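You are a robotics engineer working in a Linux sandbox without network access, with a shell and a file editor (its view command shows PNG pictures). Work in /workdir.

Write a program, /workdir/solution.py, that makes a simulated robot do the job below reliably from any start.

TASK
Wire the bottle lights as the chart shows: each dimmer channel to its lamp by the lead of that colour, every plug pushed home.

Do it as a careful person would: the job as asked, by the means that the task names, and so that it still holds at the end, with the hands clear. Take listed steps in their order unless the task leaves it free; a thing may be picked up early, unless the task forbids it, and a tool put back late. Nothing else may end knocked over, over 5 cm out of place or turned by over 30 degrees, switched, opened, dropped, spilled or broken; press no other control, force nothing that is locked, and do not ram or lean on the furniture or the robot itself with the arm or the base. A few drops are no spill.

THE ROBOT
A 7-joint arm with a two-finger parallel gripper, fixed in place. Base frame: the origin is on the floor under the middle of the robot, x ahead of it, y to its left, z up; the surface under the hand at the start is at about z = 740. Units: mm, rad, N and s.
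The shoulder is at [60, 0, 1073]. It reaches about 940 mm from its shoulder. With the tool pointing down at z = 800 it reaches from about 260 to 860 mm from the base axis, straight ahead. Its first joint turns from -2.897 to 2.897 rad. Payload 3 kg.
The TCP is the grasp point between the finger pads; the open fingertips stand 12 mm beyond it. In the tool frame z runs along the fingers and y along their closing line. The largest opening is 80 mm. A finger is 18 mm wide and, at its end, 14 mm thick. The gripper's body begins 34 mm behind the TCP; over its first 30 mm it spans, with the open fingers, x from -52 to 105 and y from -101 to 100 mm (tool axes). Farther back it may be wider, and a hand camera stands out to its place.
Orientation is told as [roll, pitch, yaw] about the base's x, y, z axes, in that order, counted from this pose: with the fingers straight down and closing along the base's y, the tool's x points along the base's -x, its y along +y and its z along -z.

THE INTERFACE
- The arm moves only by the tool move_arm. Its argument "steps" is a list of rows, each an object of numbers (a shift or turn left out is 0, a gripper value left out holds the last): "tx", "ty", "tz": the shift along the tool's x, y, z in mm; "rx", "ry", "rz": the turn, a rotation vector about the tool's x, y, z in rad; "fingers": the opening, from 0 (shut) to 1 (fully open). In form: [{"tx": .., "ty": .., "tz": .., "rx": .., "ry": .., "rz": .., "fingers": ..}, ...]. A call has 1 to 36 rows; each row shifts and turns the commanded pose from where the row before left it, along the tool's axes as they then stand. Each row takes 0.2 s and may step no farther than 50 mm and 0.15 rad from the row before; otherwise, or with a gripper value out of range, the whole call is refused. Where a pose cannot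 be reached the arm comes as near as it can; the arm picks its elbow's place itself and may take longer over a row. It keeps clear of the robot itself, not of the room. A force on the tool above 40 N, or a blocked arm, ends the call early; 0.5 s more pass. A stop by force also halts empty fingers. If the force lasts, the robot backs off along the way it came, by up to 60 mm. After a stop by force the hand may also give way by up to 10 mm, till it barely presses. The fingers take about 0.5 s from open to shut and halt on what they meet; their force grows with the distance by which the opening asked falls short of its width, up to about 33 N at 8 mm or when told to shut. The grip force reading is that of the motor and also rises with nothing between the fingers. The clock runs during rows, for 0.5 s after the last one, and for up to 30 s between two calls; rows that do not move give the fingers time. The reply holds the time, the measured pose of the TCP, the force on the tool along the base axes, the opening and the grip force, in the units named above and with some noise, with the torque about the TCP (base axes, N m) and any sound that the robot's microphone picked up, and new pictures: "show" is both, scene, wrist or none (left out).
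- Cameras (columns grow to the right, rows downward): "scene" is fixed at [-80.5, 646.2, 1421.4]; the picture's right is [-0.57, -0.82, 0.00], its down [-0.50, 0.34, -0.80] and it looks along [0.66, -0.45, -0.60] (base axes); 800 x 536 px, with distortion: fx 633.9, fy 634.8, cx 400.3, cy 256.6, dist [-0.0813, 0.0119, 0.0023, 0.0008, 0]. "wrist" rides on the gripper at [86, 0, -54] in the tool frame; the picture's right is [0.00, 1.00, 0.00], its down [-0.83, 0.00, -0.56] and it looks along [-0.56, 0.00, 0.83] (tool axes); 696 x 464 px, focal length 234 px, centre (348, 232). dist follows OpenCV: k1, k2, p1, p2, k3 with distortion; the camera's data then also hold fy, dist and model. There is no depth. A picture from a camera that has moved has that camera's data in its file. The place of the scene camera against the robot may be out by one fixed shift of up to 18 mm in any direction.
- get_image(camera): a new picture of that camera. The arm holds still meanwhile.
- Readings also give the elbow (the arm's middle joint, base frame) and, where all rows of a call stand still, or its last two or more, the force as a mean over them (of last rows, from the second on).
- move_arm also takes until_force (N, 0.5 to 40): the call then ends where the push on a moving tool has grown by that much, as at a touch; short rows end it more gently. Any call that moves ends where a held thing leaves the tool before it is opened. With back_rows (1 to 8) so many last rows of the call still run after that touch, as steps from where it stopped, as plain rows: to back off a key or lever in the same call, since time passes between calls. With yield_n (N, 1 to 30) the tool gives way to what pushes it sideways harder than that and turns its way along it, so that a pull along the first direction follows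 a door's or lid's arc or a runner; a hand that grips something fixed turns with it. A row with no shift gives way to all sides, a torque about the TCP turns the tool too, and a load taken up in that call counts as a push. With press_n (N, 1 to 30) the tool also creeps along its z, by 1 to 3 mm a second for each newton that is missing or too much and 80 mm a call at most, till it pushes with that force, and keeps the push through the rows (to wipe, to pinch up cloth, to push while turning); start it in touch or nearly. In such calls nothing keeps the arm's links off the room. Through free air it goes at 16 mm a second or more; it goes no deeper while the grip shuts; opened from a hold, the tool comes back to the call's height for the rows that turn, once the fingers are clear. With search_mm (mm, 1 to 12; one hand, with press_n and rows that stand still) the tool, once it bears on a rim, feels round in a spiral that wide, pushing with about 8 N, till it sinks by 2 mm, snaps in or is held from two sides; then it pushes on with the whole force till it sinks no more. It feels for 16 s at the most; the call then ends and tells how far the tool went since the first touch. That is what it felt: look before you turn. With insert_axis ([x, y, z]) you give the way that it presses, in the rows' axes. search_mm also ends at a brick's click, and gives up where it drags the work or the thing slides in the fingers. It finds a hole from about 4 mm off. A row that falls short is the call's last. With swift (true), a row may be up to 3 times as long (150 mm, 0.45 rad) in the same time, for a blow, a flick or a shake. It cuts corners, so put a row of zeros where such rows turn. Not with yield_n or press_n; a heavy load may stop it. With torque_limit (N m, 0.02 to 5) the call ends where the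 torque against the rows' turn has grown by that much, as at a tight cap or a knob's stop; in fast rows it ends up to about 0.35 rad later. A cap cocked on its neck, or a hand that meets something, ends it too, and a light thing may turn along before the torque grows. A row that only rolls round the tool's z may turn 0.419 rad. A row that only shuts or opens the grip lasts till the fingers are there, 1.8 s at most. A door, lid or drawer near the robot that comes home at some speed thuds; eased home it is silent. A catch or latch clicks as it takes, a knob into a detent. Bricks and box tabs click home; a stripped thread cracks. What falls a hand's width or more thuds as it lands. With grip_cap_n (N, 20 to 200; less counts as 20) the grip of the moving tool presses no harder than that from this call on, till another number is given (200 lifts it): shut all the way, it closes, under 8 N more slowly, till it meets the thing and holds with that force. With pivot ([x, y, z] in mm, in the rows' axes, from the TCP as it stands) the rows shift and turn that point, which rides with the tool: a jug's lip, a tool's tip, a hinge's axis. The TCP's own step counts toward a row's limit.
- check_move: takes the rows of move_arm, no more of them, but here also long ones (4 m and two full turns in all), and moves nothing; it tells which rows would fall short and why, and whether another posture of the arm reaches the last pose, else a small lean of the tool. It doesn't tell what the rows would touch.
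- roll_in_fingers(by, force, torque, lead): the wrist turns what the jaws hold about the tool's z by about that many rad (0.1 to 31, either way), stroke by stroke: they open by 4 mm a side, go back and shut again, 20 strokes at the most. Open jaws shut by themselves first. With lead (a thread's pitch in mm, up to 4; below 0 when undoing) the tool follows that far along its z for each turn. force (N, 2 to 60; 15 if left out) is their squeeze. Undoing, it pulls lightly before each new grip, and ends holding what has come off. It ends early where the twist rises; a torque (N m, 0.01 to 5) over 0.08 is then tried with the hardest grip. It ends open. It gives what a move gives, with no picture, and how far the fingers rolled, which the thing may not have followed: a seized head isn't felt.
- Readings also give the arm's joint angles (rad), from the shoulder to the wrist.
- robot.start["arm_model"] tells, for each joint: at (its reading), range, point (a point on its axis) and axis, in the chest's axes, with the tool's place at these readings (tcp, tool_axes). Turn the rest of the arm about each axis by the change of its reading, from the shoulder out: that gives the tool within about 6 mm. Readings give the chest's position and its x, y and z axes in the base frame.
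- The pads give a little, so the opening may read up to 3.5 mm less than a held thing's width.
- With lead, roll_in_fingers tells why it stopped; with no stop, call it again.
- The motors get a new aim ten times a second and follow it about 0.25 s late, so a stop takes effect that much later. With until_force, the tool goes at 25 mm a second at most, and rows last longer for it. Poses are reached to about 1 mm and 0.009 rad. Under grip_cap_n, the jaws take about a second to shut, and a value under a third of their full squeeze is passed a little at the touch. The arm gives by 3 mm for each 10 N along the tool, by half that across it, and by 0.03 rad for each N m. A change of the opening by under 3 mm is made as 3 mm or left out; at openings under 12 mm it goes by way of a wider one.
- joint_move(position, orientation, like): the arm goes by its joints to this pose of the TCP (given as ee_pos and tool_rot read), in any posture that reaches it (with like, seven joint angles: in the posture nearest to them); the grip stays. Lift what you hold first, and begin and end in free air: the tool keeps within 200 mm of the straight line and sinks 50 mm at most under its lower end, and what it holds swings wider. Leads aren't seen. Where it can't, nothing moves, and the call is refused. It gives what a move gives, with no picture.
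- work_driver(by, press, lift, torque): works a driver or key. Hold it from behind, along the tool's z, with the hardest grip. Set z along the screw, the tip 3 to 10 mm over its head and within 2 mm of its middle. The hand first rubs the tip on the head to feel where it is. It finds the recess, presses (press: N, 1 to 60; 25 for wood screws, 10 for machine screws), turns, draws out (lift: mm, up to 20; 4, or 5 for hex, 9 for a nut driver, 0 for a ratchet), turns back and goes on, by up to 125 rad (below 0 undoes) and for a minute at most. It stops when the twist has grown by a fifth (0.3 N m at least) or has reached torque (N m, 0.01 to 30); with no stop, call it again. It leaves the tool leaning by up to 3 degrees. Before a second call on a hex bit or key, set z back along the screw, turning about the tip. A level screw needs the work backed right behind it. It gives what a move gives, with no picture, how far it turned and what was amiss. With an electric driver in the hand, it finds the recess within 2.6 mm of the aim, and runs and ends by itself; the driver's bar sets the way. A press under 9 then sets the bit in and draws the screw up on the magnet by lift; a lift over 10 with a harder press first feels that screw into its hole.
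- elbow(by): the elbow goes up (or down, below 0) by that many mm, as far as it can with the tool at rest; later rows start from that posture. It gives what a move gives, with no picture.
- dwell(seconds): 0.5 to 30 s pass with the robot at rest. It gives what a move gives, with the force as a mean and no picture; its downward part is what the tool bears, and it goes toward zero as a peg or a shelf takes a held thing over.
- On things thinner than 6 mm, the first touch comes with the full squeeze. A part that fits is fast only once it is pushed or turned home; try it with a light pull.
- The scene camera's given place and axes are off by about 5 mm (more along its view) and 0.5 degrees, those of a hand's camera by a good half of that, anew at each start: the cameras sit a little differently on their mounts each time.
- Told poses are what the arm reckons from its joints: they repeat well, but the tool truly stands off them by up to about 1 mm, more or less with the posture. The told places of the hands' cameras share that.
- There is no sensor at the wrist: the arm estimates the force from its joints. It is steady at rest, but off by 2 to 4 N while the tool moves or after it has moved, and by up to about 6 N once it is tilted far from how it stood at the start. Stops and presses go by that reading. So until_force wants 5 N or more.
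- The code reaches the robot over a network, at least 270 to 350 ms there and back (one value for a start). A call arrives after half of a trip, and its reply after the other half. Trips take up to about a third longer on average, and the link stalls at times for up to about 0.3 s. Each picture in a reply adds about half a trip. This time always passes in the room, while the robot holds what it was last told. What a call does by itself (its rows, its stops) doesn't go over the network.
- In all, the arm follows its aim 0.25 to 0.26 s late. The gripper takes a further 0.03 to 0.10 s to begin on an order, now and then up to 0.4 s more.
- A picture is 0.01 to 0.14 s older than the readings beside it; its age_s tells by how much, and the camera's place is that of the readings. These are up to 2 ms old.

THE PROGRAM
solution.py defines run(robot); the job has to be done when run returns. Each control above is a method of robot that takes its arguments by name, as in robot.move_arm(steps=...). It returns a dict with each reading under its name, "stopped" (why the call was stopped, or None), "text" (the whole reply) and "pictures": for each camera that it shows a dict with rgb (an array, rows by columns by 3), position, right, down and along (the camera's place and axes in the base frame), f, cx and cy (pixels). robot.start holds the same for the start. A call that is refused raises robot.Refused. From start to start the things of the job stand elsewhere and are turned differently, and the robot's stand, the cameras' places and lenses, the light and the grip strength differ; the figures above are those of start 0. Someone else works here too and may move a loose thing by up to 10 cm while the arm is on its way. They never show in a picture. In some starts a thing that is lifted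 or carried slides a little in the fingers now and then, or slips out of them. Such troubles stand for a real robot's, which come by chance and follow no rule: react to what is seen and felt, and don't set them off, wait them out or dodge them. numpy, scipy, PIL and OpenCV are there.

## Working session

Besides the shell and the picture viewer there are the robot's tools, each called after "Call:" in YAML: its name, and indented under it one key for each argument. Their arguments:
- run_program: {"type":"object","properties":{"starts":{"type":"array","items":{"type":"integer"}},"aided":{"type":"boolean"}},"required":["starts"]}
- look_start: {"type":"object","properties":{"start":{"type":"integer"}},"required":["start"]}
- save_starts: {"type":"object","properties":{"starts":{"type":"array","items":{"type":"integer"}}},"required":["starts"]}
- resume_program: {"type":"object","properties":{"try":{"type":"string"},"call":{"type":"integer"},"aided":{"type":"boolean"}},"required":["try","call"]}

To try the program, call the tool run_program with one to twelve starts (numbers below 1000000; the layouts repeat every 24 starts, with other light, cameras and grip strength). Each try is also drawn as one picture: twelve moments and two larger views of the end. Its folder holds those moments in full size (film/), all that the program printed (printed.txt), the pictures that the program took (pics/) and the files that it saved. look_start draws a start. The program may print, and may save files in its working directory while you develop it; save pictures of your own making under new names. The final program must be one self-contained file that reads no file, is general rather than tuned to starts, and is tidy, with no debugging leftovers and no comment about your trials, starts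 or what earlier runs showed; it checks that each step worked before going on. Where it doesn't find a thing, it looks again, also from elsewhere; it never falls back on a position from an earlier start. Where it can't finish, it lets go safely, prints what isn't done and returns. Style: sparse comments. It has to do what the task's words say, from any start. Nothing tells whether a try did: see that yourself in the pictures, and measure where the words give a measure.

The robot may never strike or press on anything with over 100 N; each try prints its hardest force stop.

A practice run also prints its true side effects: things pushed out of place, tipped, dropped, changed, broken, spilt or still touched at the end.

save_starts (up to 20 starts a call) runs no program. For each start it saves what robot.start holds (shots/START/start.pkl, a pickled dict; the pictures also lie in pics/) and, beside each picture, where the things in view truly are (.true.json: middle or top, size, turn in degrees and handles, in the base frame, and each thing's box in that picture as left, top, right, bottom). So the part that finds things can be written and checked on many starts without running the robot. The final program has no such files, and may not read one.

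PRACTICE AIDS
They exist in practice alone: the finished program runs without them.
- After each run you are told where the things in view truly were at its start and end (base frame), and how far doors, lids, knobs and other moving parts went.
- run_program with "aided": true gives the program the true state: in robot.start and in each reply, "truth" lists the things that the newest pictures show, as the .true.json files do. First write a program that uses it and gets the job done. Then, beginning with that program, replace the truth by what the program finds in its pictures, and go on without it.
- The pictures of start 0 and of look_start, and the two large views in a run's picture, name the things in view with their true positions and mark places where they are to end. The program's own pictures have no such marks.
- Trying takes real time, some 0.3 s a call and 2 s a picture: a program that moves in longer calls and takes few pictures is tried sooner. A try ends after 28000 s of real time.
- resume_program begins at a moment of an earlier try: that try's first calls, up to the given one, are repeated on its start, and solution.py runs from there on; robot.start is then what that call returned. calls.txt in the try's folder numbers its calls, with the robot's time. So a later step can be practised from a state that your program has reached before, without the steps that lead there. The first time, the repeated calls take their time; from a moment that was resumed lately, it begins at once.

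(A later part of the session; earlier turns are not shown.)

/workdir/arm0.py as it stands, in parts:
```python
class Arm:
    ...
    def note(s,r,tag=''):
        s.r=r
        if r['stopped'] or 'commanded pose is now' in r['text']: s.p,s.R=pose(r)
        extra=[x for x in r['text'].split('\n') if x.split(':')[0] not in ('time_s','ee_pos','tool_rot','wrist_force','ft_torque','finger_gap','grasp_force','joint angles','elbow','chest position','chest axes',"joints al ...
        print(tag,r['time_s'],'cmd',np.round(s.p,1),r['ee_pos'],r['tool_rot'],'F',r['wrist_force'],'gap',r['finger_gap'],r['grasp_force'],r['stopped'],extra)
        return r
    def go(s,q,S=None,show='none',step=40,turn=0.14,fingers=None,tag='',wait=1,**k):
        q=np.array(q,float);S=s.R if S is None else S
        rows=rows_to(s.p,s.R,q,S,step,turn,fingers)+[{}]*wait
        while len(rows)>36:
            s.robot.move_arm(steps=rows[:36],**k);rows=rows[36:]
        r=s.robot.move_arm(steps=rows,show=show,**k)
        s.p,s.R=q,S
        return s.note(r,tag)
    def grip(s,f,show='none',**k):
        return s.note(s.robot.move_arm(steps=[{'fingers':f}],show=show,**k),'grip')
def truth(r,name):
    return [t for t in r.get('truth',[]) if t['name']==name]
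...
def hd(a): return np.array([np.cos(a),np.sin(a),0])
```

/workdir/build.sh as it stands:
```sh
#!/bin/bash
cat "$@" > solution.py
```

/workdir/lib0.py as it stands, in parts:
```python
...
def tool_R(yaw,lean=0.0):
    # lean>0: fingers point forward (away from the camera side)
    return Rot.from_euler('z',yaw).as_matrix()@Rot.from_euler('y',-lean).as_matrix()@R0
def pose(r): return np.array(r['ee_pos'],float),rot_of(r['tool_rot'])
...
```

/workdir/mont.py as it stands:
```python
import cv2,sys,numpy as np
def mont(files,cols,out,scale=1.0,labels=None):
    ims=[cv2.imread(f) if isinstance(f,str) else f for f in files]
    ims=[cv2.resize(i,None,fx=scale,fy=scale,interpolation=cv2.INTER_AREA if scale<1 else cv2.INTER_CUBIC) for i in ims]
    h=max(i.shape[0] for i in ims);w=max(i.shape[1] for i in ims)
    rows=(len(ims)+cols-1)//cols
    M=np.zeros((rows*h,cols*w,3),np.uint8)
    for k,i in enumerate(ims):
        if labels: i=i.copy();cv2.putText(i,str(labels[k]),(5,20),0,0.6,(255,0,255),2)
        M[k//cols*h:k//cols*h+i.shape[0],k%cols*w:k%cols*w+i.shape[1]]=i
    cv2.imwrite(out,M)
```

```bash
cd /workdir; ls runs; d=$(ls -d runs/* | tail -1); cat $d/printed.txt; ls $d/pics | grep png | tr '\n' ' '
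```

```text
002_start1
004_start0
005_start0
 2.9 cmd [ 300.  350. 1150.] [299.7, 349.7, 1150.2] [-0.005, 0.002, 0.978] F [0.2, -0.9, 1.5] gap 80.0 0.0 None []
 5.1 cmd [ 130.  500. 1150.] [129.9, 499.7, 1149.7] [-0.005, 0.002, 0.975] F [0.9, -1.0, -0.9] gap 80.0 0.0 None []
 8.7 cmd [ 130.  500. 1150.] [130.4, 499.7, 1149.6] [-0.004, -0.002, -0.59] F [0.6, -0.9, 0.8] gap 80.0 0.0 None []
 11.7 cmd [ 400.  350. 1050.] [400.8, 349.6, 1050.2] [-0.002, 0.002, 0.452] F [1.5, -0.9, -0.4] gap 80.0 0.1 None []
 14.4 cmd [569.3 294.9 815.5] [569.5, 294.3, 815.1] [0.0, -0.247, 0.457] F [1.6, -0.2, 0.6] gap 32.3 0.0 None []
 18.1 cmd [587.3 303.7 755.5] [587.7, 303.7, 755.2] [0.0, -0.247, 0.457] F [0.6, 0.1, 0.8] gap 32.3 0.1 None []
grip 19.5 cmd [587.3 303.7 755.5] [587.8, 303.6, 755.4] [0.0, -0.249, 0.457] F [0.9, 0.0, 1.1] gap 13.7 33.1 None ['mean force: [0.84, -0.05, 0.9]']
 21.0 cmd [587.3 303.7 785.5] [587.5, 303.8, 785.8] [0.0, -0.248, 0.457] F [1.2, -0.2, 1.9] gap 13.7 32.6 None []
[{'name': 'blue plug', 'centre': [560.0, 365.0, 748.0], 'size': [15.0, 15.0, 48.0], 'yaw': -64.0, 'tilt': 90, 'foot_top_z': [739.0, 756.0]}, {'name': 'blue plug', 'centre': [590.0, 305.0, 778.0], 'size': [15.0, 15.0, 48.0], 'yaw': -64.0, 'tilt': 90, 'foot_top_z': [770.0, 785.0]}]
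 23.0 cmd [625.3 265.5 788. ] [625.5, 265.0, 788.3] [-0.002, -0.255, 0.526] F [0.7, 0.6, 1.3] gap 13.7 32.5 None []
[{'name': 'blue plug', 'centre': [562.0, 365.0, 748.0], 'size': [15.0, 15.0, 48.0], 'yaw': -49.0, 'tilt': 90, 'foot_top_z': [739.0, 756.0]}, {'name': 'blue plug', 'centre': [628.0, 266.0, 780.0], 'size': [15.0, 15.0, 48.0], 'yaw': -60.0, 'tilt': 90, 'foot_top_z': [773.0, 788.0]}]
 24.9 cmd [635.7 271.5 788. ] [636.0, 271.1, 787.6] [-0.002, -0.255, 0.526] F [0.2, -1.3, 0.9] gap 13.7 33.3 None []
[{'name': 'blue plug', 'centre': [562.0, 365.0, 748.0], 'size': [15.0, 15.0, 48.0], 'yaw': -48.0, 'tilt': 90, 'foot_top_z': [739.0, 756.0]}, {'name': 'blue plug', 'centre': [638.0, 273.0, 780.0], 'size': [15.0, 15.0, 48.0], 'yaw': -60.0, 'tilt': 90, 'foot_top_z': [772.0, 787.0]}]
30 26.6 cmd [638.3 273.  788. ] [638.6, 273.0, 787.8] [-0.002, -0.255, 0.526] F [1.2, -0.9, 1.2] gap 13.7 32.8 None ['mean force: [1.2, -0.83, 1.21]']
28 28.3 cmd [640. 274. 788.] [640.0, 274.2, 787.9] [-0.002, -0.255, 0.526] F [1.9, -0.9, 0.7] gap 13.7 32.9 None ['mean force: [1.92, -0.79, 0.83]']
26 29.7 cmd [641.7 275.  788. ] [642.1, 274.4, 788.0] [-0.002, -0.255, 0.526] F [1.4, -0.4, 1.1] gap 13.7 32.7 None ['mean force: [1.29, -0.19, 1.14]']
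24 31.3 cmd [643.5 276.  788. ] [644.1, 276.0, 788.2] [-0.002, -0.255, 0.526] F [1.1, 0.2, 1.1] gap 13.7 32.8 None ['mean force: [0.83, 0.17, 1.2]']
22 33.0 cmd [645.2 277.1 788. ] [644.3, 275.9, 788.1] [-0.002, -0.25, 0.527] F [-4.8, -3.2, 3.2] gap 13.7 33.0 None ['mean force: [-4.85, -3.24, 3.29]']
20 34.6 cmd [646.9 278.1 788. ] [644.3, 275.9, 788.2] [-0.002, -0.244, 0.527] F [-9.8, -5.7, 3.7] gap 13.7 33.4 None ['mean force: [-10.0, -5.8, 3.7]']
18 36.2 cmd [648.6 279.1 788. ] [644.3, 275.9, 788.3] [-0.002, -0.242, 0.528] F [-16.1, -8.7, 5.5] gap 13.7 32.7 None ['mean force: [-15.99, -8.91, 5.54]']
16 37.6 cmd [650.4 280.1 788. ] [644.3, 276.0, 788.2] [-0.002, -0.241, 0.527] F [-17.9, -10.7, 6.0] gap 13.7 32.8 None ['mean force: [-17.93, -10.75, 6.03]']
14 39.2 cmd [652.1 281.1 788. ] [645.1, 276.7, 786.4] [-0.002, -0.236, 0.527] F [-20.1, -11.1, 2.9] gap 13.7 33.0 None ['mean force: [-20.18, -11.13, 3.04]']
 40.5 cmd [652.1 281.1 788. ] [645.1, 276.7, 786.4] [-0.002, -0.236, 0.527] F [-20.0, -11.0, 2.9] gap 13.7 32.8 None ['mean force: [-19.96, -11.13, 2.95]']
[{'name': 'blue plug', 'centre': [563.0, 365.0, 748.0], 'size': [15.0, 15.0, 48.0], 'yaw': -46.0, 'tilt': 90, 'foot_top_z': [739.0, 756.0]}, {'name': 'blue plug', 'centre': [646.0, 277.0, 779.0], 'size': [15.0, 15.0, 48.0], 'yaw': -60.0, 'tilt': 93, 'foot_top_z': [770.0, 788.0]}]
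grip 43.0 cmd [652.1 281.1 788. ] [645.0, 276.6, 785.6] [-0.002, -0.236, 0.527] F [1.3, -0.6, 0.3] gap 21.6 0.1 None ['mean force: [1.15, -0.48, 0.26]']
 45.1 cmd [634.8 271.  838. ] [634.9, 270.7, 838.1] [-0.003, -0.253, 0.529] F [1.5, 0.1, 0.6] gap 21.6 0.1 None []
[{'name': 'blue plug', 'centre': [563.0, 365.0, 748.0], 'size': [15.0, 15.0, 48.0], 'yaw': -45.0, 'tilt': 90, 'foot_top_z': [740.0, 755.0]}, {'name': 'blue plug', 'centre': [642.0, 278.0, 748.0], 'size': [15.0, 15.0, 48.0], 'yaw': -61.0, 'tilt': 90, 'foot_top_z': [740.0, 755.0]}]
 47.0 cmd [617.5 260.9 938. ] [617.6, 260.8, 938.4] [0.002, -0.002, 0.525] F [0.9, 0.1, 0.4] gap 79.8 0.0 None []
[{'name': 'blue plug', 'centre': [563.0, 365.0, 748.0], 'size': [15.0, 15.0, 48.0], 'yaw': -45.0, 'tilt': 90, 'foot_top_z': [740.0, 755.0]}, {'name': 'blue plug', 'centre': [642.0, 278.0, 748.0], 'size': [15.0, 15.0, 48.0], 'yaw': -61.0, 'tilt': 90, 'foot_top_z': [740.0, 755.0]}]
000_scene.png 000_wrist.png 002_scene.png 003_scene.png 005_wrist.png 007_wrist.png 008_wrist.png 010_scene.png 010_wrist.png 011_scene.png 011_wrist.png 012_wrist.png 024_scene.png 024_wrist.png 025_wrist.png 026_scene.png 026_wrist.png 027_scene.png 027_wrist.png 
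```

```bash
cd /workdir; python3 -c "
from mont import *
d='runs/005_start0/pics/'
a=[cv2.imread(d+f+'.png') for f in ['002_scene','003_scene']]
mont(a,2,'tmp/m0.png',1.0)
n=['007_wrist','008_wrist','011_wrist','012_wrist','024_wrist','025_wrist']
a=[cv2.imread(d+f+'.png')[230:440,228:468] for f in n]
mont(a,3,'tmp/m1.png',2.5,n)
"
```

```text
(no output)
```

View /workdir/tmp/m0.png

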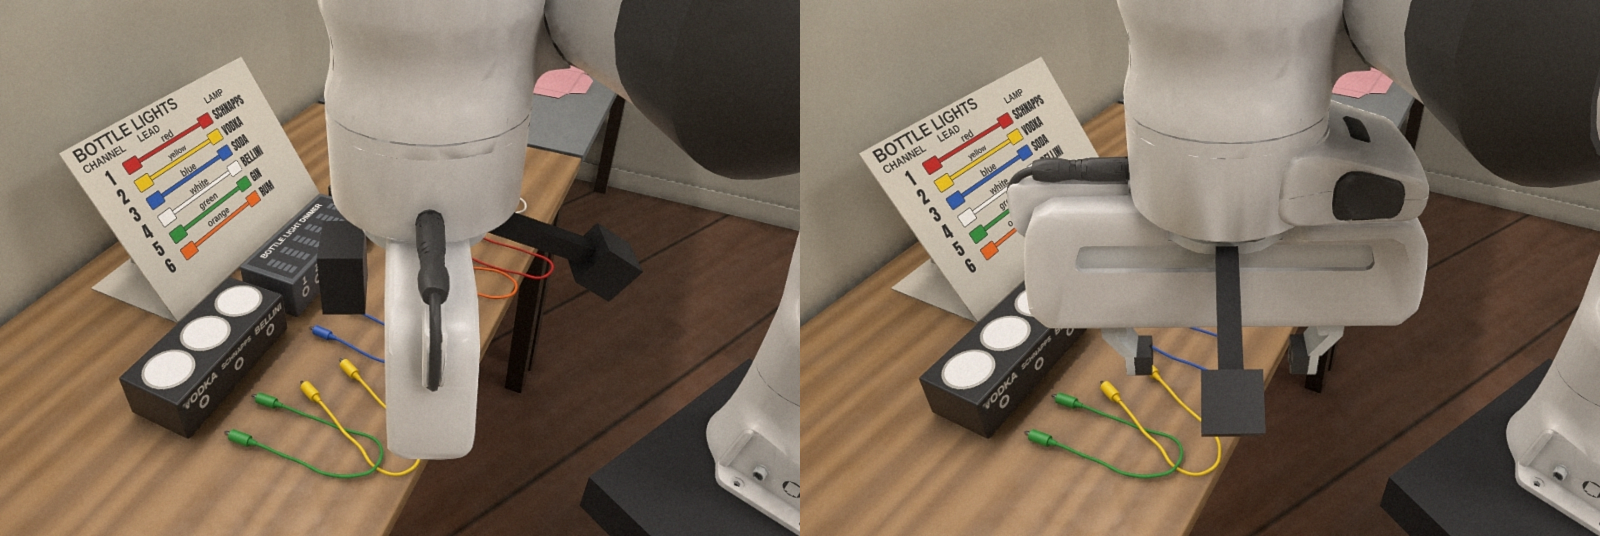

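View /workdir/tmp/m1.png

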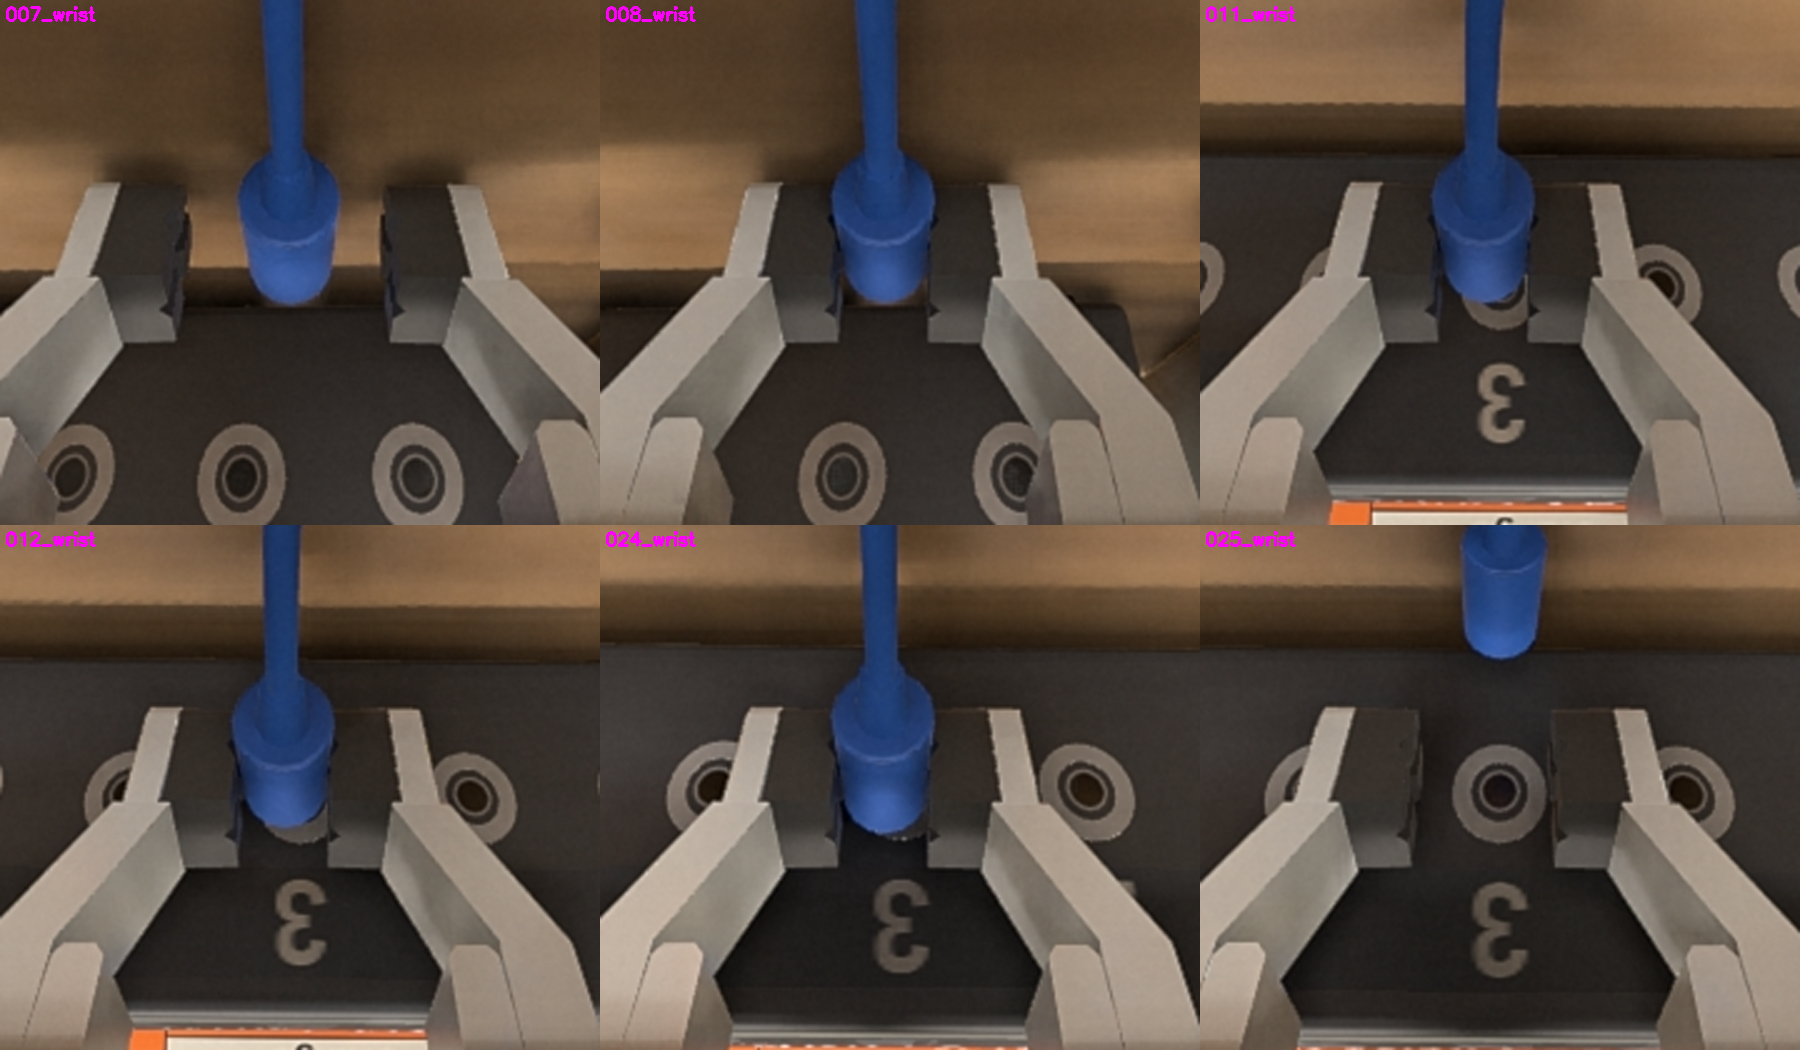

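```bash
cd /workdir; cat >> arm0.py <<'E'
def plugs(r,col):
    return [(np.array(t['centre']),np.radians(t['yaw']+90),t['tilt']) for t in truth(r,col+' plug')]
def showp(r,*cols):
    for c in cols: print('   ',c,[(list(map(int,p)),int(np.degrees(a)),t) for p,a,t in plugs(r,c)])
E
cat > ex3.py <<'E'
def run(robot):
    A=Arm(robot)
    yaw=np.radians(30.25);n=hd(yaw);l=hd(yaw+np.pi/2)
    c=np.array([700,243,0.])-8.2*hd(np.radians(30))+42.2*l
    lean=0.25
    def pick(P,a):
        g=P-3*hd(a);g[2]=755.5
        A.go(g+90*Z-20*hd(a),tool_R(a,lean),fingers=0.4)
        A.go(g+20*Z)
        A.go(g,until_force=10)
        A.grip(0)
        A.go(g+30*Z,step=15)
    def insert(S,steps=True):
        A.go(S-45*n+40*Z,tool_R(yaw,lean),step=20)
        r=A.go(S-30*n+8*Z,show='wrist',step=10)
        if steps:
            for d in range(24,2,-2):
                r=A.go(S-d*n+8*Z,step=2,wait=2,tag=str(d))
                if np.linalg.norm(r['wrist_force'])>28: break
        else:
            r=robot.move_arm(steps=[{}]*5,press_n=26,search_mm=4,insert_axis=list(map(float,A.R.T@n)))
            A.note(r,'search');A.p=pose(r)[0]
        r=A.go(A.p,show='wrist');showp(r,'blue','yellow')
        p=pose(r)[0];A.go(p)
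        for d in (1,2): A.go(p-d*n,wait=2,tag='pull')
        A.go(p)
        A.grip(0.27,show='wrist')
        r=A.go(A.p+50*Z,step=15)
        return A.go(A.p+100*Z-40*n,tool_R(yaw),fingers=1,show='both')
    pick(np.array([590,305,747.5]),np.radians(26))
    r=insert(c+18*l+780*Z);showp(r,'blue')
    P,a,_=min(plugs(r,'blue'),key=lambda p:p[0][2])
    pick(P,a)
    A.go(A.p+100*Z-40*n)
    S=c-186*l+780*Z
    A.go(S-80*n+120*Z,tool_R(yaw,lean),step=20,show='scene')
    r=insert(S+2*l,False);showp(r,'blue','red','yellow')
    pick(np.array([475,368,747.5]),np.radians(5))
    p=A.p.copy()
    for h in (150,250,350,450):
        r=A.go(p+(h-30)*Z,tool_R(yaw,lean),step=20,show='both',wait=4);showp(r,'yellow','green')
    r=A.go(A.p,show='both',wait=10);showp(r,'yellow','green')
    T=c+250*l-70*n+740*Z
    for back,side,h in ((-40,0,450),(-40,0,400),(20,0,340),(70,-30,270),(100,-90,180),(50,-170,110)):
        r=A.go(T-back*n+side*l+h*Z,step=20,show='scene',wait=2);showp(r,'yellow','green')
    r=insert(c+54*l+780*Z,False);showp(r,'yellow','green')
E
./build.sh lib0.py arm0.py ex3.py
```

```text
(no output)
```

Call:
run_program:
  starts: [0]
  aided: true

```text
start 0: the program ran to its end; ended at 147 s after 71 calls; force stops 2, the hardest at 74 N; side effects: none; picture: runs/006_start0/film.png
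truly, at the start (base frame, mm): red lead middle [541.0, 2.0, 743.0]; red plug middle [618.0, 83.0, 747.0], turned -61.0 degrees; red plug middle [650.0, 26.0, 747.0], turned -61.0 degrees; yellow lead middle [366.0, 392.0, 744.0]; yellow plug middle [469.0, 434.0, 748.0], turned -85.0 degrees; yellow plug middle [475.0, 368.0, 747.0], turned -85.0 degrees; blue lead middle [480.0, 287.0, 743.0]; blue plug middle [560.0, 365.0, 747.0], turned -64.0 degrees; blue plug middle [590.0, 305.0, 747.0], turned -64.0 degrees; white lead middle [701.0, -84.0, 743.0]; white plug middle [746.0, 17.0, 747.0], turned -41.0 degrees; white plug middle [796.0, -27.0, 747.0], turned -41.0 degrees; green lead middle [381.0, 457.0, 744.0]; green plug middle [451.0, 544.0, 747.0], turned -55.0 degrees; green plug middle [488.0, 490.0, 747.0], turned -56.0 degrees; orange lead middle [533.0, 94.0, 743.0]
truly, at the end (base frame, mm): red lead middle [541.0, 2.0, 743.0]; red plug middle [618.0, 83.0, 747.0], turned -61.0 degrees; red plug middle [650.0, 26.0, 747.0], turned -61.0 degrees; yellow lead middle [366.0, 392.0, 744.0]; yellow plug middle [469.0, 434.0, 748.0], turned -85.0 degrees; yellow plug middle [475.0, 368.0, 747.0], turned -85.0 degrees; blue lead middle [655.0, 173.0, 768.0]; blue plug middle [793.0, 149.0, 776.0], turned -74.0 degrees; blue plug middle [654.0, 285.0, 776.0], turned -59.0 degrees; white lead middle [701.0, -84.0, 743.0]; white plug middle [746.0, 17.0, 747.0], turned -41.0 degrees; white plug middle [796.0, -27.0, 747.0], turned -41.0 degrees; green lead middle [381.0, 457.0, 744.0]; green plug middle [451.0, 544.0, 747.0], turned -55.0 degrees; green plug middle [488.0, 490.0, 747.0], turned -56.0 degrees; orange lead middle [533.0, 94.0, 743.0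]
] gap 9.9 0.1 stopped in row 5: the force on the tool passed its limit at 74 N (the readings are from after the stop); the commanded pose is now the measured one ['stops so far: 1, the hardest at 74 N', 'stopped in row 5: the force on the tool passed its limit at 74 N (the readings are from after the stop); the commanded pose is now the measured one']
search 135.2 cmd [699.4 360.8 825.9] [699.4, 360.8, 825.9] [0.014, -0.162, 0.398] F [2.4, 0.0, 0.8] gap 0.0 0.1 stopped in row 5: the force on the tool passed its limit at 40 N (the readings are from after the stop); the commanded pose is now the measured one ['mean force: [-0.67, -0.91, 3.09]', 'the tool went since the first touch: [60.6, 36.2, 2.7]', 'stops so far: 2, the hardest at 74 N', 'stopped in row 5: the force on the tool passed its limit at 40 N (the readings are from after the stop); the commanded pose is now the measured one']
 136.4 cmd [699.4 360.8 825.9] [699.4, 360.7, 826.0] [0.014, -0.164, 0.398] F [2.0, 0.0, 0.5] gap 0.0 0.0 None ['mean force: [2.07, -0.12, 0.49]', 'stops so far: 2, the hardest at 74 N']
    blue [([654, 285, 776], 31, 90)]
    yellow [([469, 434, 748], 5, 88), ([475, 368, 747], 5, 90)]
 137.9 cmd [699.4 360.7 826. ] [699.4, 360.7, 826.0] [0.014, -0.164, 0.398] F [2.1, 0.0, 0.5] gap 0.0 0.1 None ['stops so far: 2, the hardest at 74 N']
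pull 139.4 cmd [698.5 360.2 826. ] [699.0, 359.9, 826.1] [0.014, -0.164, 0.398] F [1.3, 0.1, 0.6] gap 0.0 0.0 None ['mean force: [1.5, 0.0, 0.73]', 'stops so far: 2, the hardest at 74 N']
pull 140.8 cmd [697.7 359.7 826. ] [698.4, 359.8, 825.8] [0.014, -0.164, 0.398] F [0.4, 0.1, 0.4] gap 0.0 0.1 None ['mean force: [0.6, -0.01, 0.5]', 'stops so far: 2, the hardest at 74 N']
 142.0 cmd [699.4 360.7 826. ] [700.3, 361.0, 825.8] [0.014, -0.164, 0.398] F [-0.2, 0.7, 0.4] gap 0.0 0.0 None ['stops so far: 2, the hardest at 74 N']
grip 143.3 cmd [699.4 360.7 826. ] [700.3, 360.9, 826.0] [0.014, -0.164, 0.398] F [-0.2, 0.6, 0.3] gap 22.1 0.1 None ['mean force: [-0.21, 0.56, 0.28]', 'stops so far: 2, the hardest at 74 N']
 145.3 cmd [699.4 360.7 876. ] [699.4, 360.7, 876.4] [0.014, -0.164, 0.398] F [0.6, -0.9, 2.0] gap 22.1 0.1 None ['stops so far: 2, the hardest at 74 N']
 147.0 cmd [664.8 340.5 976. ] [664.8, 340.3, 976.0] [0.002, -0.004, 0.524] F [0.1, -0.1, 0.7] gap 79.6 0.0 None ['stops so far: 2, the hardest at 74 N']
    yellow [([469, 434, 748], 5, 88), ([475, 368, 747], 5, 90)]
    green [([451, 544, 747], 35, 90), ([488, 490, 747], 34, 90)]
```

```bash
cd /workdir; d=$(ls -d runs/* | tail -1); echo $d; sed -e 's/None//; s/cmd//; s/mean force/mf/' $d/printed.txt | cut -c1-330 | head -75; ls $d/pics | grep png | tr '\n' ' '
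```

```text
runs/006_start0
 2.7  [569.3 294.9 845.5] [569.4, 294.4, 845.4] [-0.002, -0.246, 0.456] F [1.0, -1.5, 1.4] gap 32.3 0.0  []
 4.1  [587.3 303.7 775.5] [587.3, 303.4, 775.5] [0.0, -0.246, 0.456] F [0.2, -1.8, 2.4] gap 32.3 0.0  []
 6.0  [587.3 303.7 755.5] [587.5, 303.4, 755.5] [0.0, -0.246, 0.456] F [0.9, 0.5, 0.1] gap 32.3 0.0  []
grip 7.2  [587.3 303.7 755.5] [587.4, 303.4, 755.4] [0.0, -0.246, 0.456] F [0.8, 0.3, 0.1] gap 13.7 32.7  ['mf: [0.69, 0.39, 0.11]']
 8.6  [587.3 303.7 785.5] [587.0, 303.5, 785.4] [0.0, -0.246, 0.456] F [0.3, -1.9, 0.9] gap 13.7 33.0  []
 10.4  [623.7 268.2 820. ] [624.5, 267.6, 820.3] [-0.002, -0.249, 0.524] F [0.7, 1.0, 0.9] gap 13.7 33.2  []
 12.3  [636.7 275.8 788. ] [636.6, 276.1, 788.1] [-0.001, -0.25, 0.525] F [0.8, 0.1, 1.7] gap 13.7 33.0  []
24 14.3  [641.8 278.8 788. ] [642.1, 278.4, 787.4] [-0.001, -0.25, 0.525] F [1.0, 0.4, 1.5] gap 13.7 33.0  ['mf: [0.98, 0.37, 1.52]']
22 15.9  [643.6 279.8 788. ] [642.2, 278.6, 787.4] [-0.002, -0.244, 0.525] F [-5.4, -2.9, 1.7] gap 13.7 33.2  ['mf: [-5.4, -3.03, 1.65]']
20 17.5  [645.3 280.8 788. ] [642.2, 278.6, 787.5] [-0.002, -0.243, 0.524] F [-11.6, -6.5, 3.6] gap 13.7 32.4  ['mf: [-11.3, -6.17, 3.6]']
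18 19.2  [647.  281.8 788. ] [642.3, 278.6, 787.5] [-0.002, -0.241, 0.525] F [-15.6, -7.5, 4.9] gap 13.7 32.8  ['mf: [-15.51, -7.65, 4.84]']
16 20.6  [648.8 282.8 788. ] [642.3, 278.7, 787.4] [-0.002, -0.237, 0.524] F [-19.1, -10.9, 6.0] gap 13.7 32.7  ['mf: [-19.28, -11.0, 5.98]']
14 22.3  [650.5 283.9 788. ] [647.8, 281.6, 785.1] [-0.002, -0.237, 0.522] F [-6.2, -5.7, -1.9] gap 13.7 33.0  ['mf: [-6.52, -6.07, -1.81]']
12 24.0  [652.2 284.9 788. ] [648.6, 282.2, 785.0] [-0.001, -0.237, 0.524] F [-8.7, -7.3, -0.8] gap 13.7 32.4  ['mf: [-8.79, -7.22, -0.69]']
10 25.6  [653.9 285.9 788. ] [651.4, 283.5, 784.9] [-0.001, -0.239, 0.524] F [-8.3, -5.8, -2.0] gap 13.7 32.8  ['mf: [-8.19, -6.0, -1.91]', 'heard: snap']
8 27.2  [655.7 286.9 788. ] [652.0, 283.9, 785.2] [-0.002, -0.237, 0.522] F [-11.3, -7.1, -2.5] gap 13.7 32.3  ['mf: [-10.96, -6.84, -2.57]']
6 28.8  [657.4 287.9 788. ] [652.0, 283.9, 785.2] [-0.002, -0.235, 0.524] F [-17.6, -10.5, -0.6] gap 13.7 32.9  ['mf: [-17.86, -10.45, -0.51]']
4 30.2  [659.1 288.9 788. ] [652.5, 284.3, 785.0] [-0.002, -0.234, 0.524] F [-20.0, -10.3, 0.1] gap 13.7 33.2  ['mf: [-19.95, -10.29, 0.1]']
 31.5  [659.1 288.9 788. ] [652.5, 284.3, 785.0] [-0.002, -0.234, 0.524] F [-19.9, -10.2, 0.1] gap 13.7 33.2  ['mf: [-19.93, -10.25, 0.02]']
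    blue [([563, 365, 748], 46, 90), ([654, 285, 777], 29, 88)]
    yellow [([469, 434, 748], 5, 88), ([475, 368, 747], 5, 90)]
 32.9  [652.5 284.3 785. ] [652.5, 284.3, 784.7] [-0.002, -0.248, 0.525] F [-3.1, 0.9, -1.4] gap 13.7 33.5  []
pull 34.3  [651.6 283.8 785. ] [652.5, 284.1, 784.3] [-0.002, -0.249, 0.525] F [0.6, 2.4, -2.1] gap 13.7 33.6  ['mf: [0.56, 2.41, -2.18]']
pull 35.8  [650.8 283.3 785. ] [652.5, 284.1, 784.3] [-0.002, -0.249, 0.525] F [0.4, 2.3, -2.0] gap 13.7 32.8  ['mf: [0.53, 2.34, -2.09]']
 37.0  [652.5 284.3 785. ] [652.5, 284.1, 784.4] [-0.002, -0.248, 0.525] F [-1.1, 0.3, -1.4] gap 13.7 32.7  []
grip 38.2  [652.5 284.3 785. ] [653.4, 283.6, 785.7] [-0.002, -0.248, 0.525] F [-1.0, -0.7, 1.4] gap 21.6 0.0  ['mf: [-1.04, -0.48, 0.68]']
 40.3  [652.5 284.3 835. ] [653.1, 284.1, 835.4] [-0.002, -0.248, 0.525] F [1.7, -1.0, 0.2] gap 21.6 0.0  []
 41.9  [617.9 264.1 935. ] [617.8, 264.7, 935.5] [-0.004, -0.003, 0.524] F [0.8, -1.5, 0.6] gap 80.0 0.0  []
    blue [([563, 365, 748], 46, 90), ([654, 285, 777], 29, 89)]
 44.9  [547.  348.5 845.5] [547.9, 347.6, 846.0] [-0.002, -0.249, 0.803] F [-0.1, 0.0, 1.2] gap 31.5 0.0  []
 47.1  [560.9 362.8 775.5] [561.2, 362.4, 776.5] [-0.001, -0.25, 0.801] F [2.6, -0.9, 0.4] gap 31.5 0.0  []
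 48.9  [560.9 362.8 755.5] [561.5, 362.7, 755.9] [-0.002, -0.25, 0.803] F [-0.2, -1.6, 1.6] gap 31.5 0.1  []
grip 50.1  [560.9 362.8 755.5] [561.5, 362.6, 756.0] [-0.002, -0.25, 0.803] F [-0.1, -1.4, 1.4] gap 13.9 33.1  ['mf: [-0.33, -1.5, 1.51]']
 51.5  [560.9 362.8 785.5] [561.3, 363.0, 786.0] [-0.002, -0.25, 0.803] F [1.6, 0.5, 2.0] gap 13.9 33.2  []
 53.2  [526.4 342.7 885.5] [527.0, 342.6, 886.4] [-0.002, -0.25, 0.801] F [1.8, 0.0, 0.8] gap 13.9 32.8  []
 57.4  [696.2  74.4 900. ] [696.9, 74.6, 901.1] [-0.002, -0.25, 0.53] F [1.6, 0.5, 1.2] gap 13.9 33.5  []
 59.6  [725.5  93.7 820. ] [726.1, 93.7, 821.1] [-0.002, -0.25, 0.53] F [0.6, -0.6, 0.7] gap 13.9 32.8  []
 61.5  [738.4 101.3 788. ] [739.4, 101.3, 789.1] [0.0, -0.25, 0.53] F [-0.1, -0.8, 1.5] gap 13.9 32.9  []
search 74.2  [738.4 101.3 788. ] [789.8, 142.4, 782.1] [0.035, -0.157, 0.375] F [-17.0, -7.0, 3.1] gap 13.9 33.3  ['mf: [-10.14, -4.54, 2.71]', 'the tool went since the first touch: [46.6, 38.4, -6.9]', 'heard: snap']
 75.5  [789.8 142.4 782.1] [789.8, 142.4, 782.1] [0.035, -0.157, 0.375] F [-16.5, -6.8, 2.8] gap 13.9 33.2  ['mf: [-16.49, -6.81, 2.81]']
    blue [([788, 142, 775], 21, 92), ([654, 285, 776], 31, 90)]
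    yellow [([469, 434, 748], 5, 88), ([475, 368, 747], 5, 90)]
 77.0  [789.8 142.4 782.1] [789.8, 142.4, 782.1] [0.035, -0.159, 0.375] F [-16.6, -6.9, 2.8] gap 13.9 32.6  ['mf: [-16.51, -6.82, 2.82]']
pull 78.4  [788.9 141.9 782.1] [789.8, 142.4, 782.1] [0.035, -0.161, 0.375] F [-13.8, -4.5, 2.0] gap 13.9 32.9  ['mf: [-13.76, -4.46, 2.0]']
pull 79.9  [788.1 141.4 782.1] [789.8, 142.4, 782.0] [0.035, -0.164, 0.375] F [-9.3, -3.6, 0.8] gap 13.9 33.0  ['mf: [-9.24, -3.56, 0.7]']
 81.1  [789.8 142.4 782.1] [789.8, 142.4, 782.1] [0.035, -0.162, 0.377] F [-16.9, -6.3, 2.9] gap 13.9 32.7  []
grip 83.2  [789.8 142.4 782.1] [789.6, 142.4, 782.3] [0.035, -0.159, 0.372] F [-0.8, -0.8, 1.2] gap 21.8 0.0  ['mf: [-0.96, -0.86, 1.34]']
 85.1  [789.8 142.4 832.1] [798.9, 144.7, 834.3] [0.035, -0.176, 0.396] F [0.6, 0.0, 1.1] gap 21.8 0.0  []
 86.9  [755.2 122.2 932.1] [769.9, 128.8, 936.8] [0.032, 0.073, 0.403] F [0.1, -0.7, 0.7] gap 79.6 0.2  []
    blue [([793, 149, 776], 16, 91), ([654, 285, 776], 31, 90)]
    red [([618, 83, 747], 29, 90), ([650, 26, 747], 29, 90)]
    yellow [([469, 434, 748], 5, 88), ([475, 368, 747], 5, 90)]
 90.3  [452.1 366.  845.5] [492.9, 407.3, 871.7] [-0.002, -0.171, -0.035] F [0.1, -0.6, 0.7] gap 32.3 0.2  []
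 91.8  [472.  367.7 775.5] [507.3, 406.6, 800.0] [-0.003, -0.169, -0.035] F [0.7, -0.7, 1.3] gap 32.3 0.1  []
 93.6  [472.  367.7 755.5] [505.5, 407.2, 780.2] [-0.003, -0.169, -0.035] F [0.1, -0.6, 1.5] gap 32.3 0.0  []
grip 94.9  [472.  367.7 755.5] [505.5, 407.2, 780.2] [-0.003, -0.169, -0.035] F [0.2, -0.4, 1.6] gap 0.0 23.0  ['mf: [0.27, -0.53, 1.57]']
 96.3  [472.  367.7 785.5] [507.8, 406.9, 810.4] [-0.003, -0.169, -0.035] F [2.6, -1.9, 1.6] gap 0.0 22.4  []
 99.3  [472.  367.7 905.5] [517.5, 407.0, 930.3] [0.03, -0.176, 0.4] F [0.6, 0.0, 0.3] gap 0.0 22.5  ['mf: [0.41, -0.28, 0.72]']
    yellow [([469, 434, 748], 5, 88), ([475, 368, 747], 5, 90)]
    green [([451, 544, 747], 35, 90), ([488, 490, 747], 34, 90)]
 102.2  [ 472.   367.7 1005.5] [525.2, 407.2, 1029.7] [0.03, -0.176, 0.4] F [1.4, -0.4, 1.1] gap 0.0 22.5  ['mf: [1.23, -0.31, 1.18]']
    yellow [([469, 434, 748], 5, 88), ([475, 368, 747], 5, 90)]
    green [([451, 544, 747], 35, 90), ([488, 490, 747], 34, 90)]
 105.1  [ 472.   367.7 1105.5] [532.9, 407.1, 1129.8] [0.03, -0.176, 0.4] F [0.3, -1.5, 1.8] gap 0.0 23.1  ['mf: [0.26, -1.35, 1.75]']
    yellow [([469, 434, 748], 5, 88), ([475, 368, 747], 5, 90)]
    green [([451, 544, 747], 35, 90), ([488, 490, 747], 34, 90)]
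 108.1  [ 472.   367.7 1205.5] [540.6, 407.1, 1229.3] [0.03, -0.176, 0.4] F [1.2, -0.4, 1.8] gap 0.0 23.3  ['mf: [0.99, -0.69, 1.83]']
    yellow [([469, 434, 748], 5, 88), ([475, 368, 747], 5, 90)]
    green [([451, 544, 747], 35, 90), ([488, 490, 747], 34, 90)]
 111.5  [ 472.   367.7 1205.5] [540.6, 407.1, 1229.2] [0.03, -0.176, 0.4] F [1.2, -0.6, 1.8] gap 0.0 23.0  ['mf: [1.18, -0.49, 1.86]']
    yellow [([469, 434, 748], 5, 88), ([475, 368, 747], 5, 90)]
    green [([451, 544, 747], 35, 90), ([488, 490, 747], 34, 90)]
 114.3  [ 519.8  476.2 1190. ] [599.8, 508.4, 1208.8] [0.03, -0.176, 0.4] F [1.8, -1.4, 1.3] gap 0.0 22.9  ['mf: [1.71, -1.13, 1.3]']
    yellow [([469, 434, 748], 5, 88), ([475, 368, 747], 5, 90)]
    green [([451, 544, 747], 35, 90), ([488, 490, 747], 34, 90)]
000_scene.png 000_wrist.png 008_wrist.png 024_wrist.png 030_wrist.png 032_scene.png 032_wrist.png 041_scene.png 043_wrist.png 046_wrist.png 052_wrist.png 055_scene.png 055_wrist.png 062_scene.png 062_wrist.png 063_scene.png 063_wrist.png 064_scene.png 064_wrist.png 065_scene.png 065_wrist.png 066_scene.png 066_wrist.png 067_scene.png 068_scene.png 069_scene.png 070_scene.png 071_scene.png 072_scene.png 074_wrist.png 077_wrist.png 082_wrist.png 085_scene.png 085_wrist.png 
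```

```bash
cd /workdir; python3 -c "
from mont import *
d='runs/006_start0/pics/'
n=['032_scene','041_scene','055_scene','055_wrist']
a=[cv2.imread(d+f+'.png') for f in n]
mont(a,2,'tmp/m0.png',1.0,n)
"
```

```text
(no output)
```

View /workdir/tmp/m0.png

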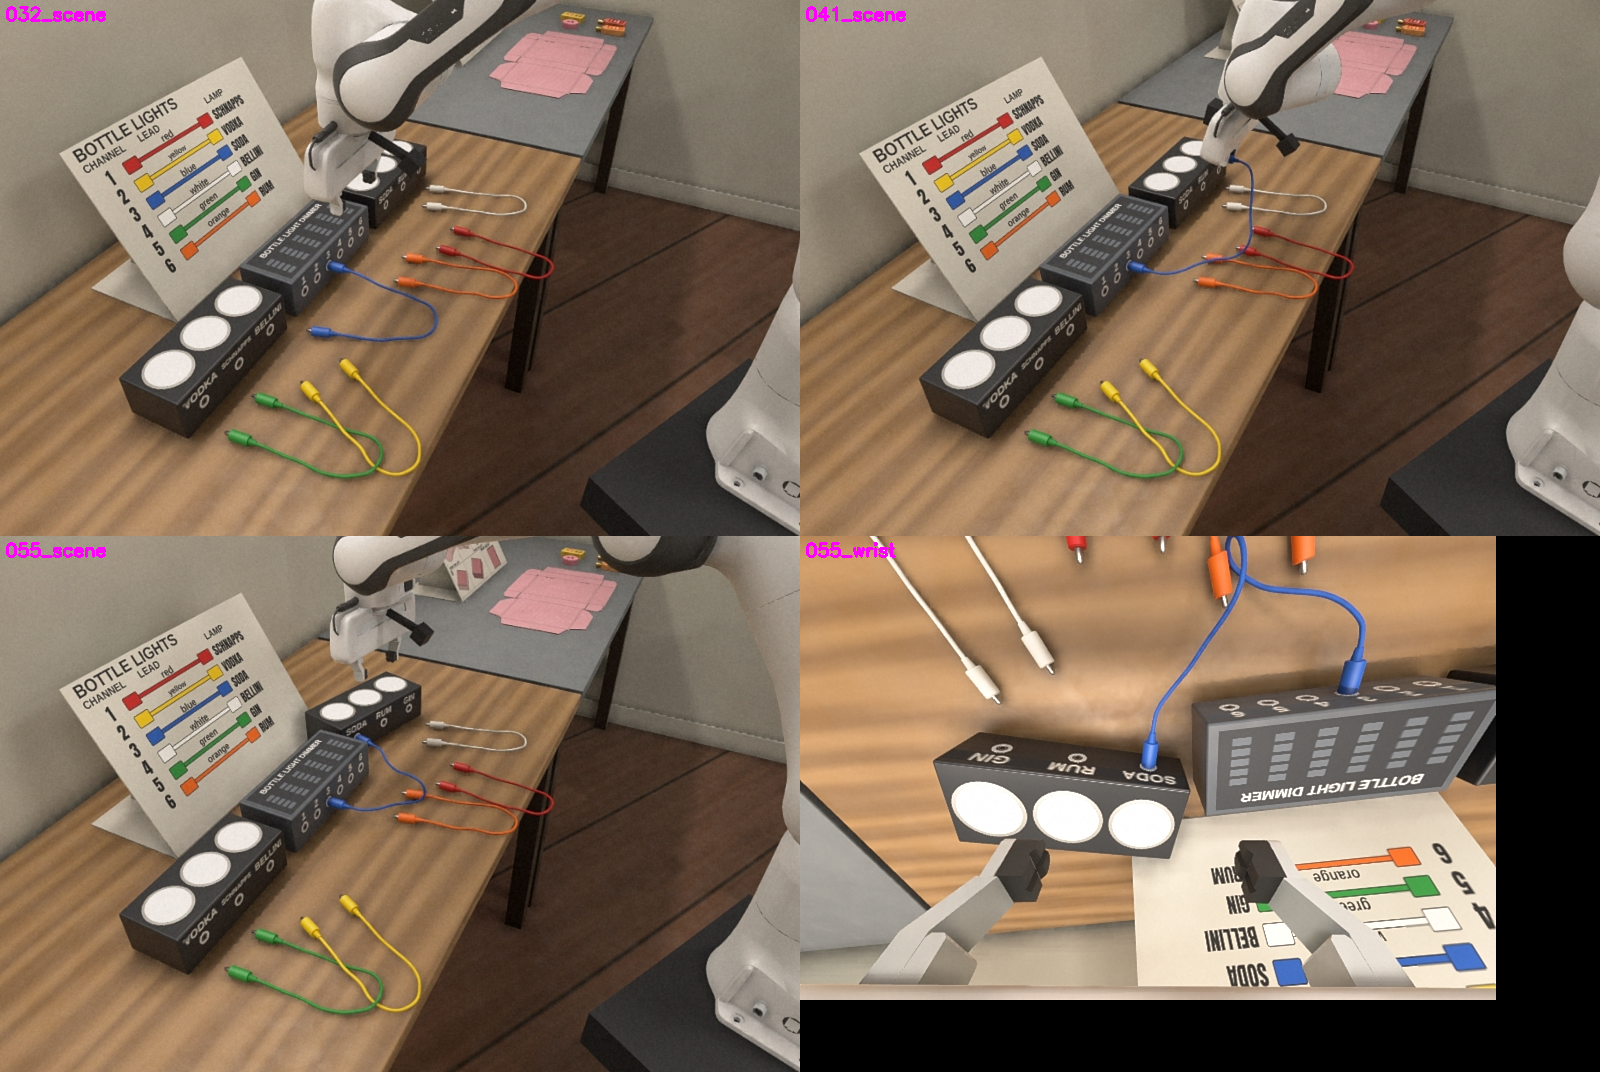

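```bash
cd /workdir; python3 - <<'E'
s=open('arm0.py').read()
s=s.replace("""print(tag,r['time_s'],'cmd',np.round(s.p,1),r['ee_pos'],r['tool_rot'],'F',r['wrist_force'],'gap',r['finger_gap'],r['grasp_force'],r['stopped'],extra)""",
"""extra=[x[:60] for x in extra if not x.startswith(('mean f','stops so'))]
        if tag or extra: print(tag,r['time_s'],np.round(pose(r)[0]-s.p,1),r['ee_pos'],'F',r['wrist_force'],r['finger_gap'],extra)""")
open('arm0.py','w').write(s)
E
cat > ex3.py <<'E'
def run(robot):
    A=Arm(robot)
    yaw=np.radians(30.25);n=hd(yaw);l=hd(yaw+np.pi/2)
    c=np.array([700,243,0.])-8.2*hd(np.radians(30))+42.2*l
    lean=0.25
    def pick(P,a,lean=lean):
        g=P-3*hd(a);g[2]=755.5
        A.go(g+120*Z-20*hd(a),tool_R(a,lean),fingers=0.4)
        A.go(g+20*Z)
        A.go(g,until_force=10)
        A.grip(0)
        A.go(g+30*Z,step=15)
    def insert(S):
        A.go(S-45*n+40*Z,tool_R(yaw,lean),step=20)
        r=A.go(S-30*n+8*Z,show='wrist',step=10)
        for d in np.arange(24,2,-1.5):
            r=A.go(S-d*n+8*Z,step=2,wait=0,tag=str(d))
            if np.linalg.norm(r['wrist_force'])>24 or 'snap' in r['text']: break
        r=A.go(A.p,show='wrist');showp(r,'green','yellow')
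        p=pose(r)[0];A.go(p)
        A.grip(0.27,show='wrist')
        r=A.go(A.p+50*Z,step=15)
        return A.go(A.p+100*Z-40*n,tool_R(yaw),fingers=1,show='both')
    pick(np.array([475,368,747.5]),np.radians(5))
    p=A.p.copy()
    for h in (150,250,350,450):
        r=A.go(p+(h-30)*Z,tool_R(yaw,lean),step=20,show='scene',wait=4);showp(r,'yellow','green')
    r=A.go(A.p,show='both',wait=10);showp(r,'yellow','green')
    T=c+250*l-70*n+740*Z
    for back,side,h in ((-40,0,450),(-40,0,400),(20,0,340),(70,-30,270),(100,-90,180),(50,-170,110)):
        r=A.go(T-back*n+side*l+h*Z,step=20,show='scene',wait=2);showp(r,'yellow','green')
    r=insert(c+54*l+776.5*Z);showp(r,'yellow','green')
    P,a,_=min(plugs(r,'green'),key=lambda p:p[0]@l)
    pick(P,a)
    A.go(A.p+100*Z-20*n)
    S=c-54*l+776.5*Z
    for d in (250,120,0):
        r=A.go(S-80*n+120*Z+d*l,tool_R(yaw,lean),step=20,show='scene');showp(r,'yellow','green','blue')
    r=insert(S);showp(r,'yellow','green','blue')
E
./build.sh lib0.py arm0.py ex3.py
```

```text
(no output)
```

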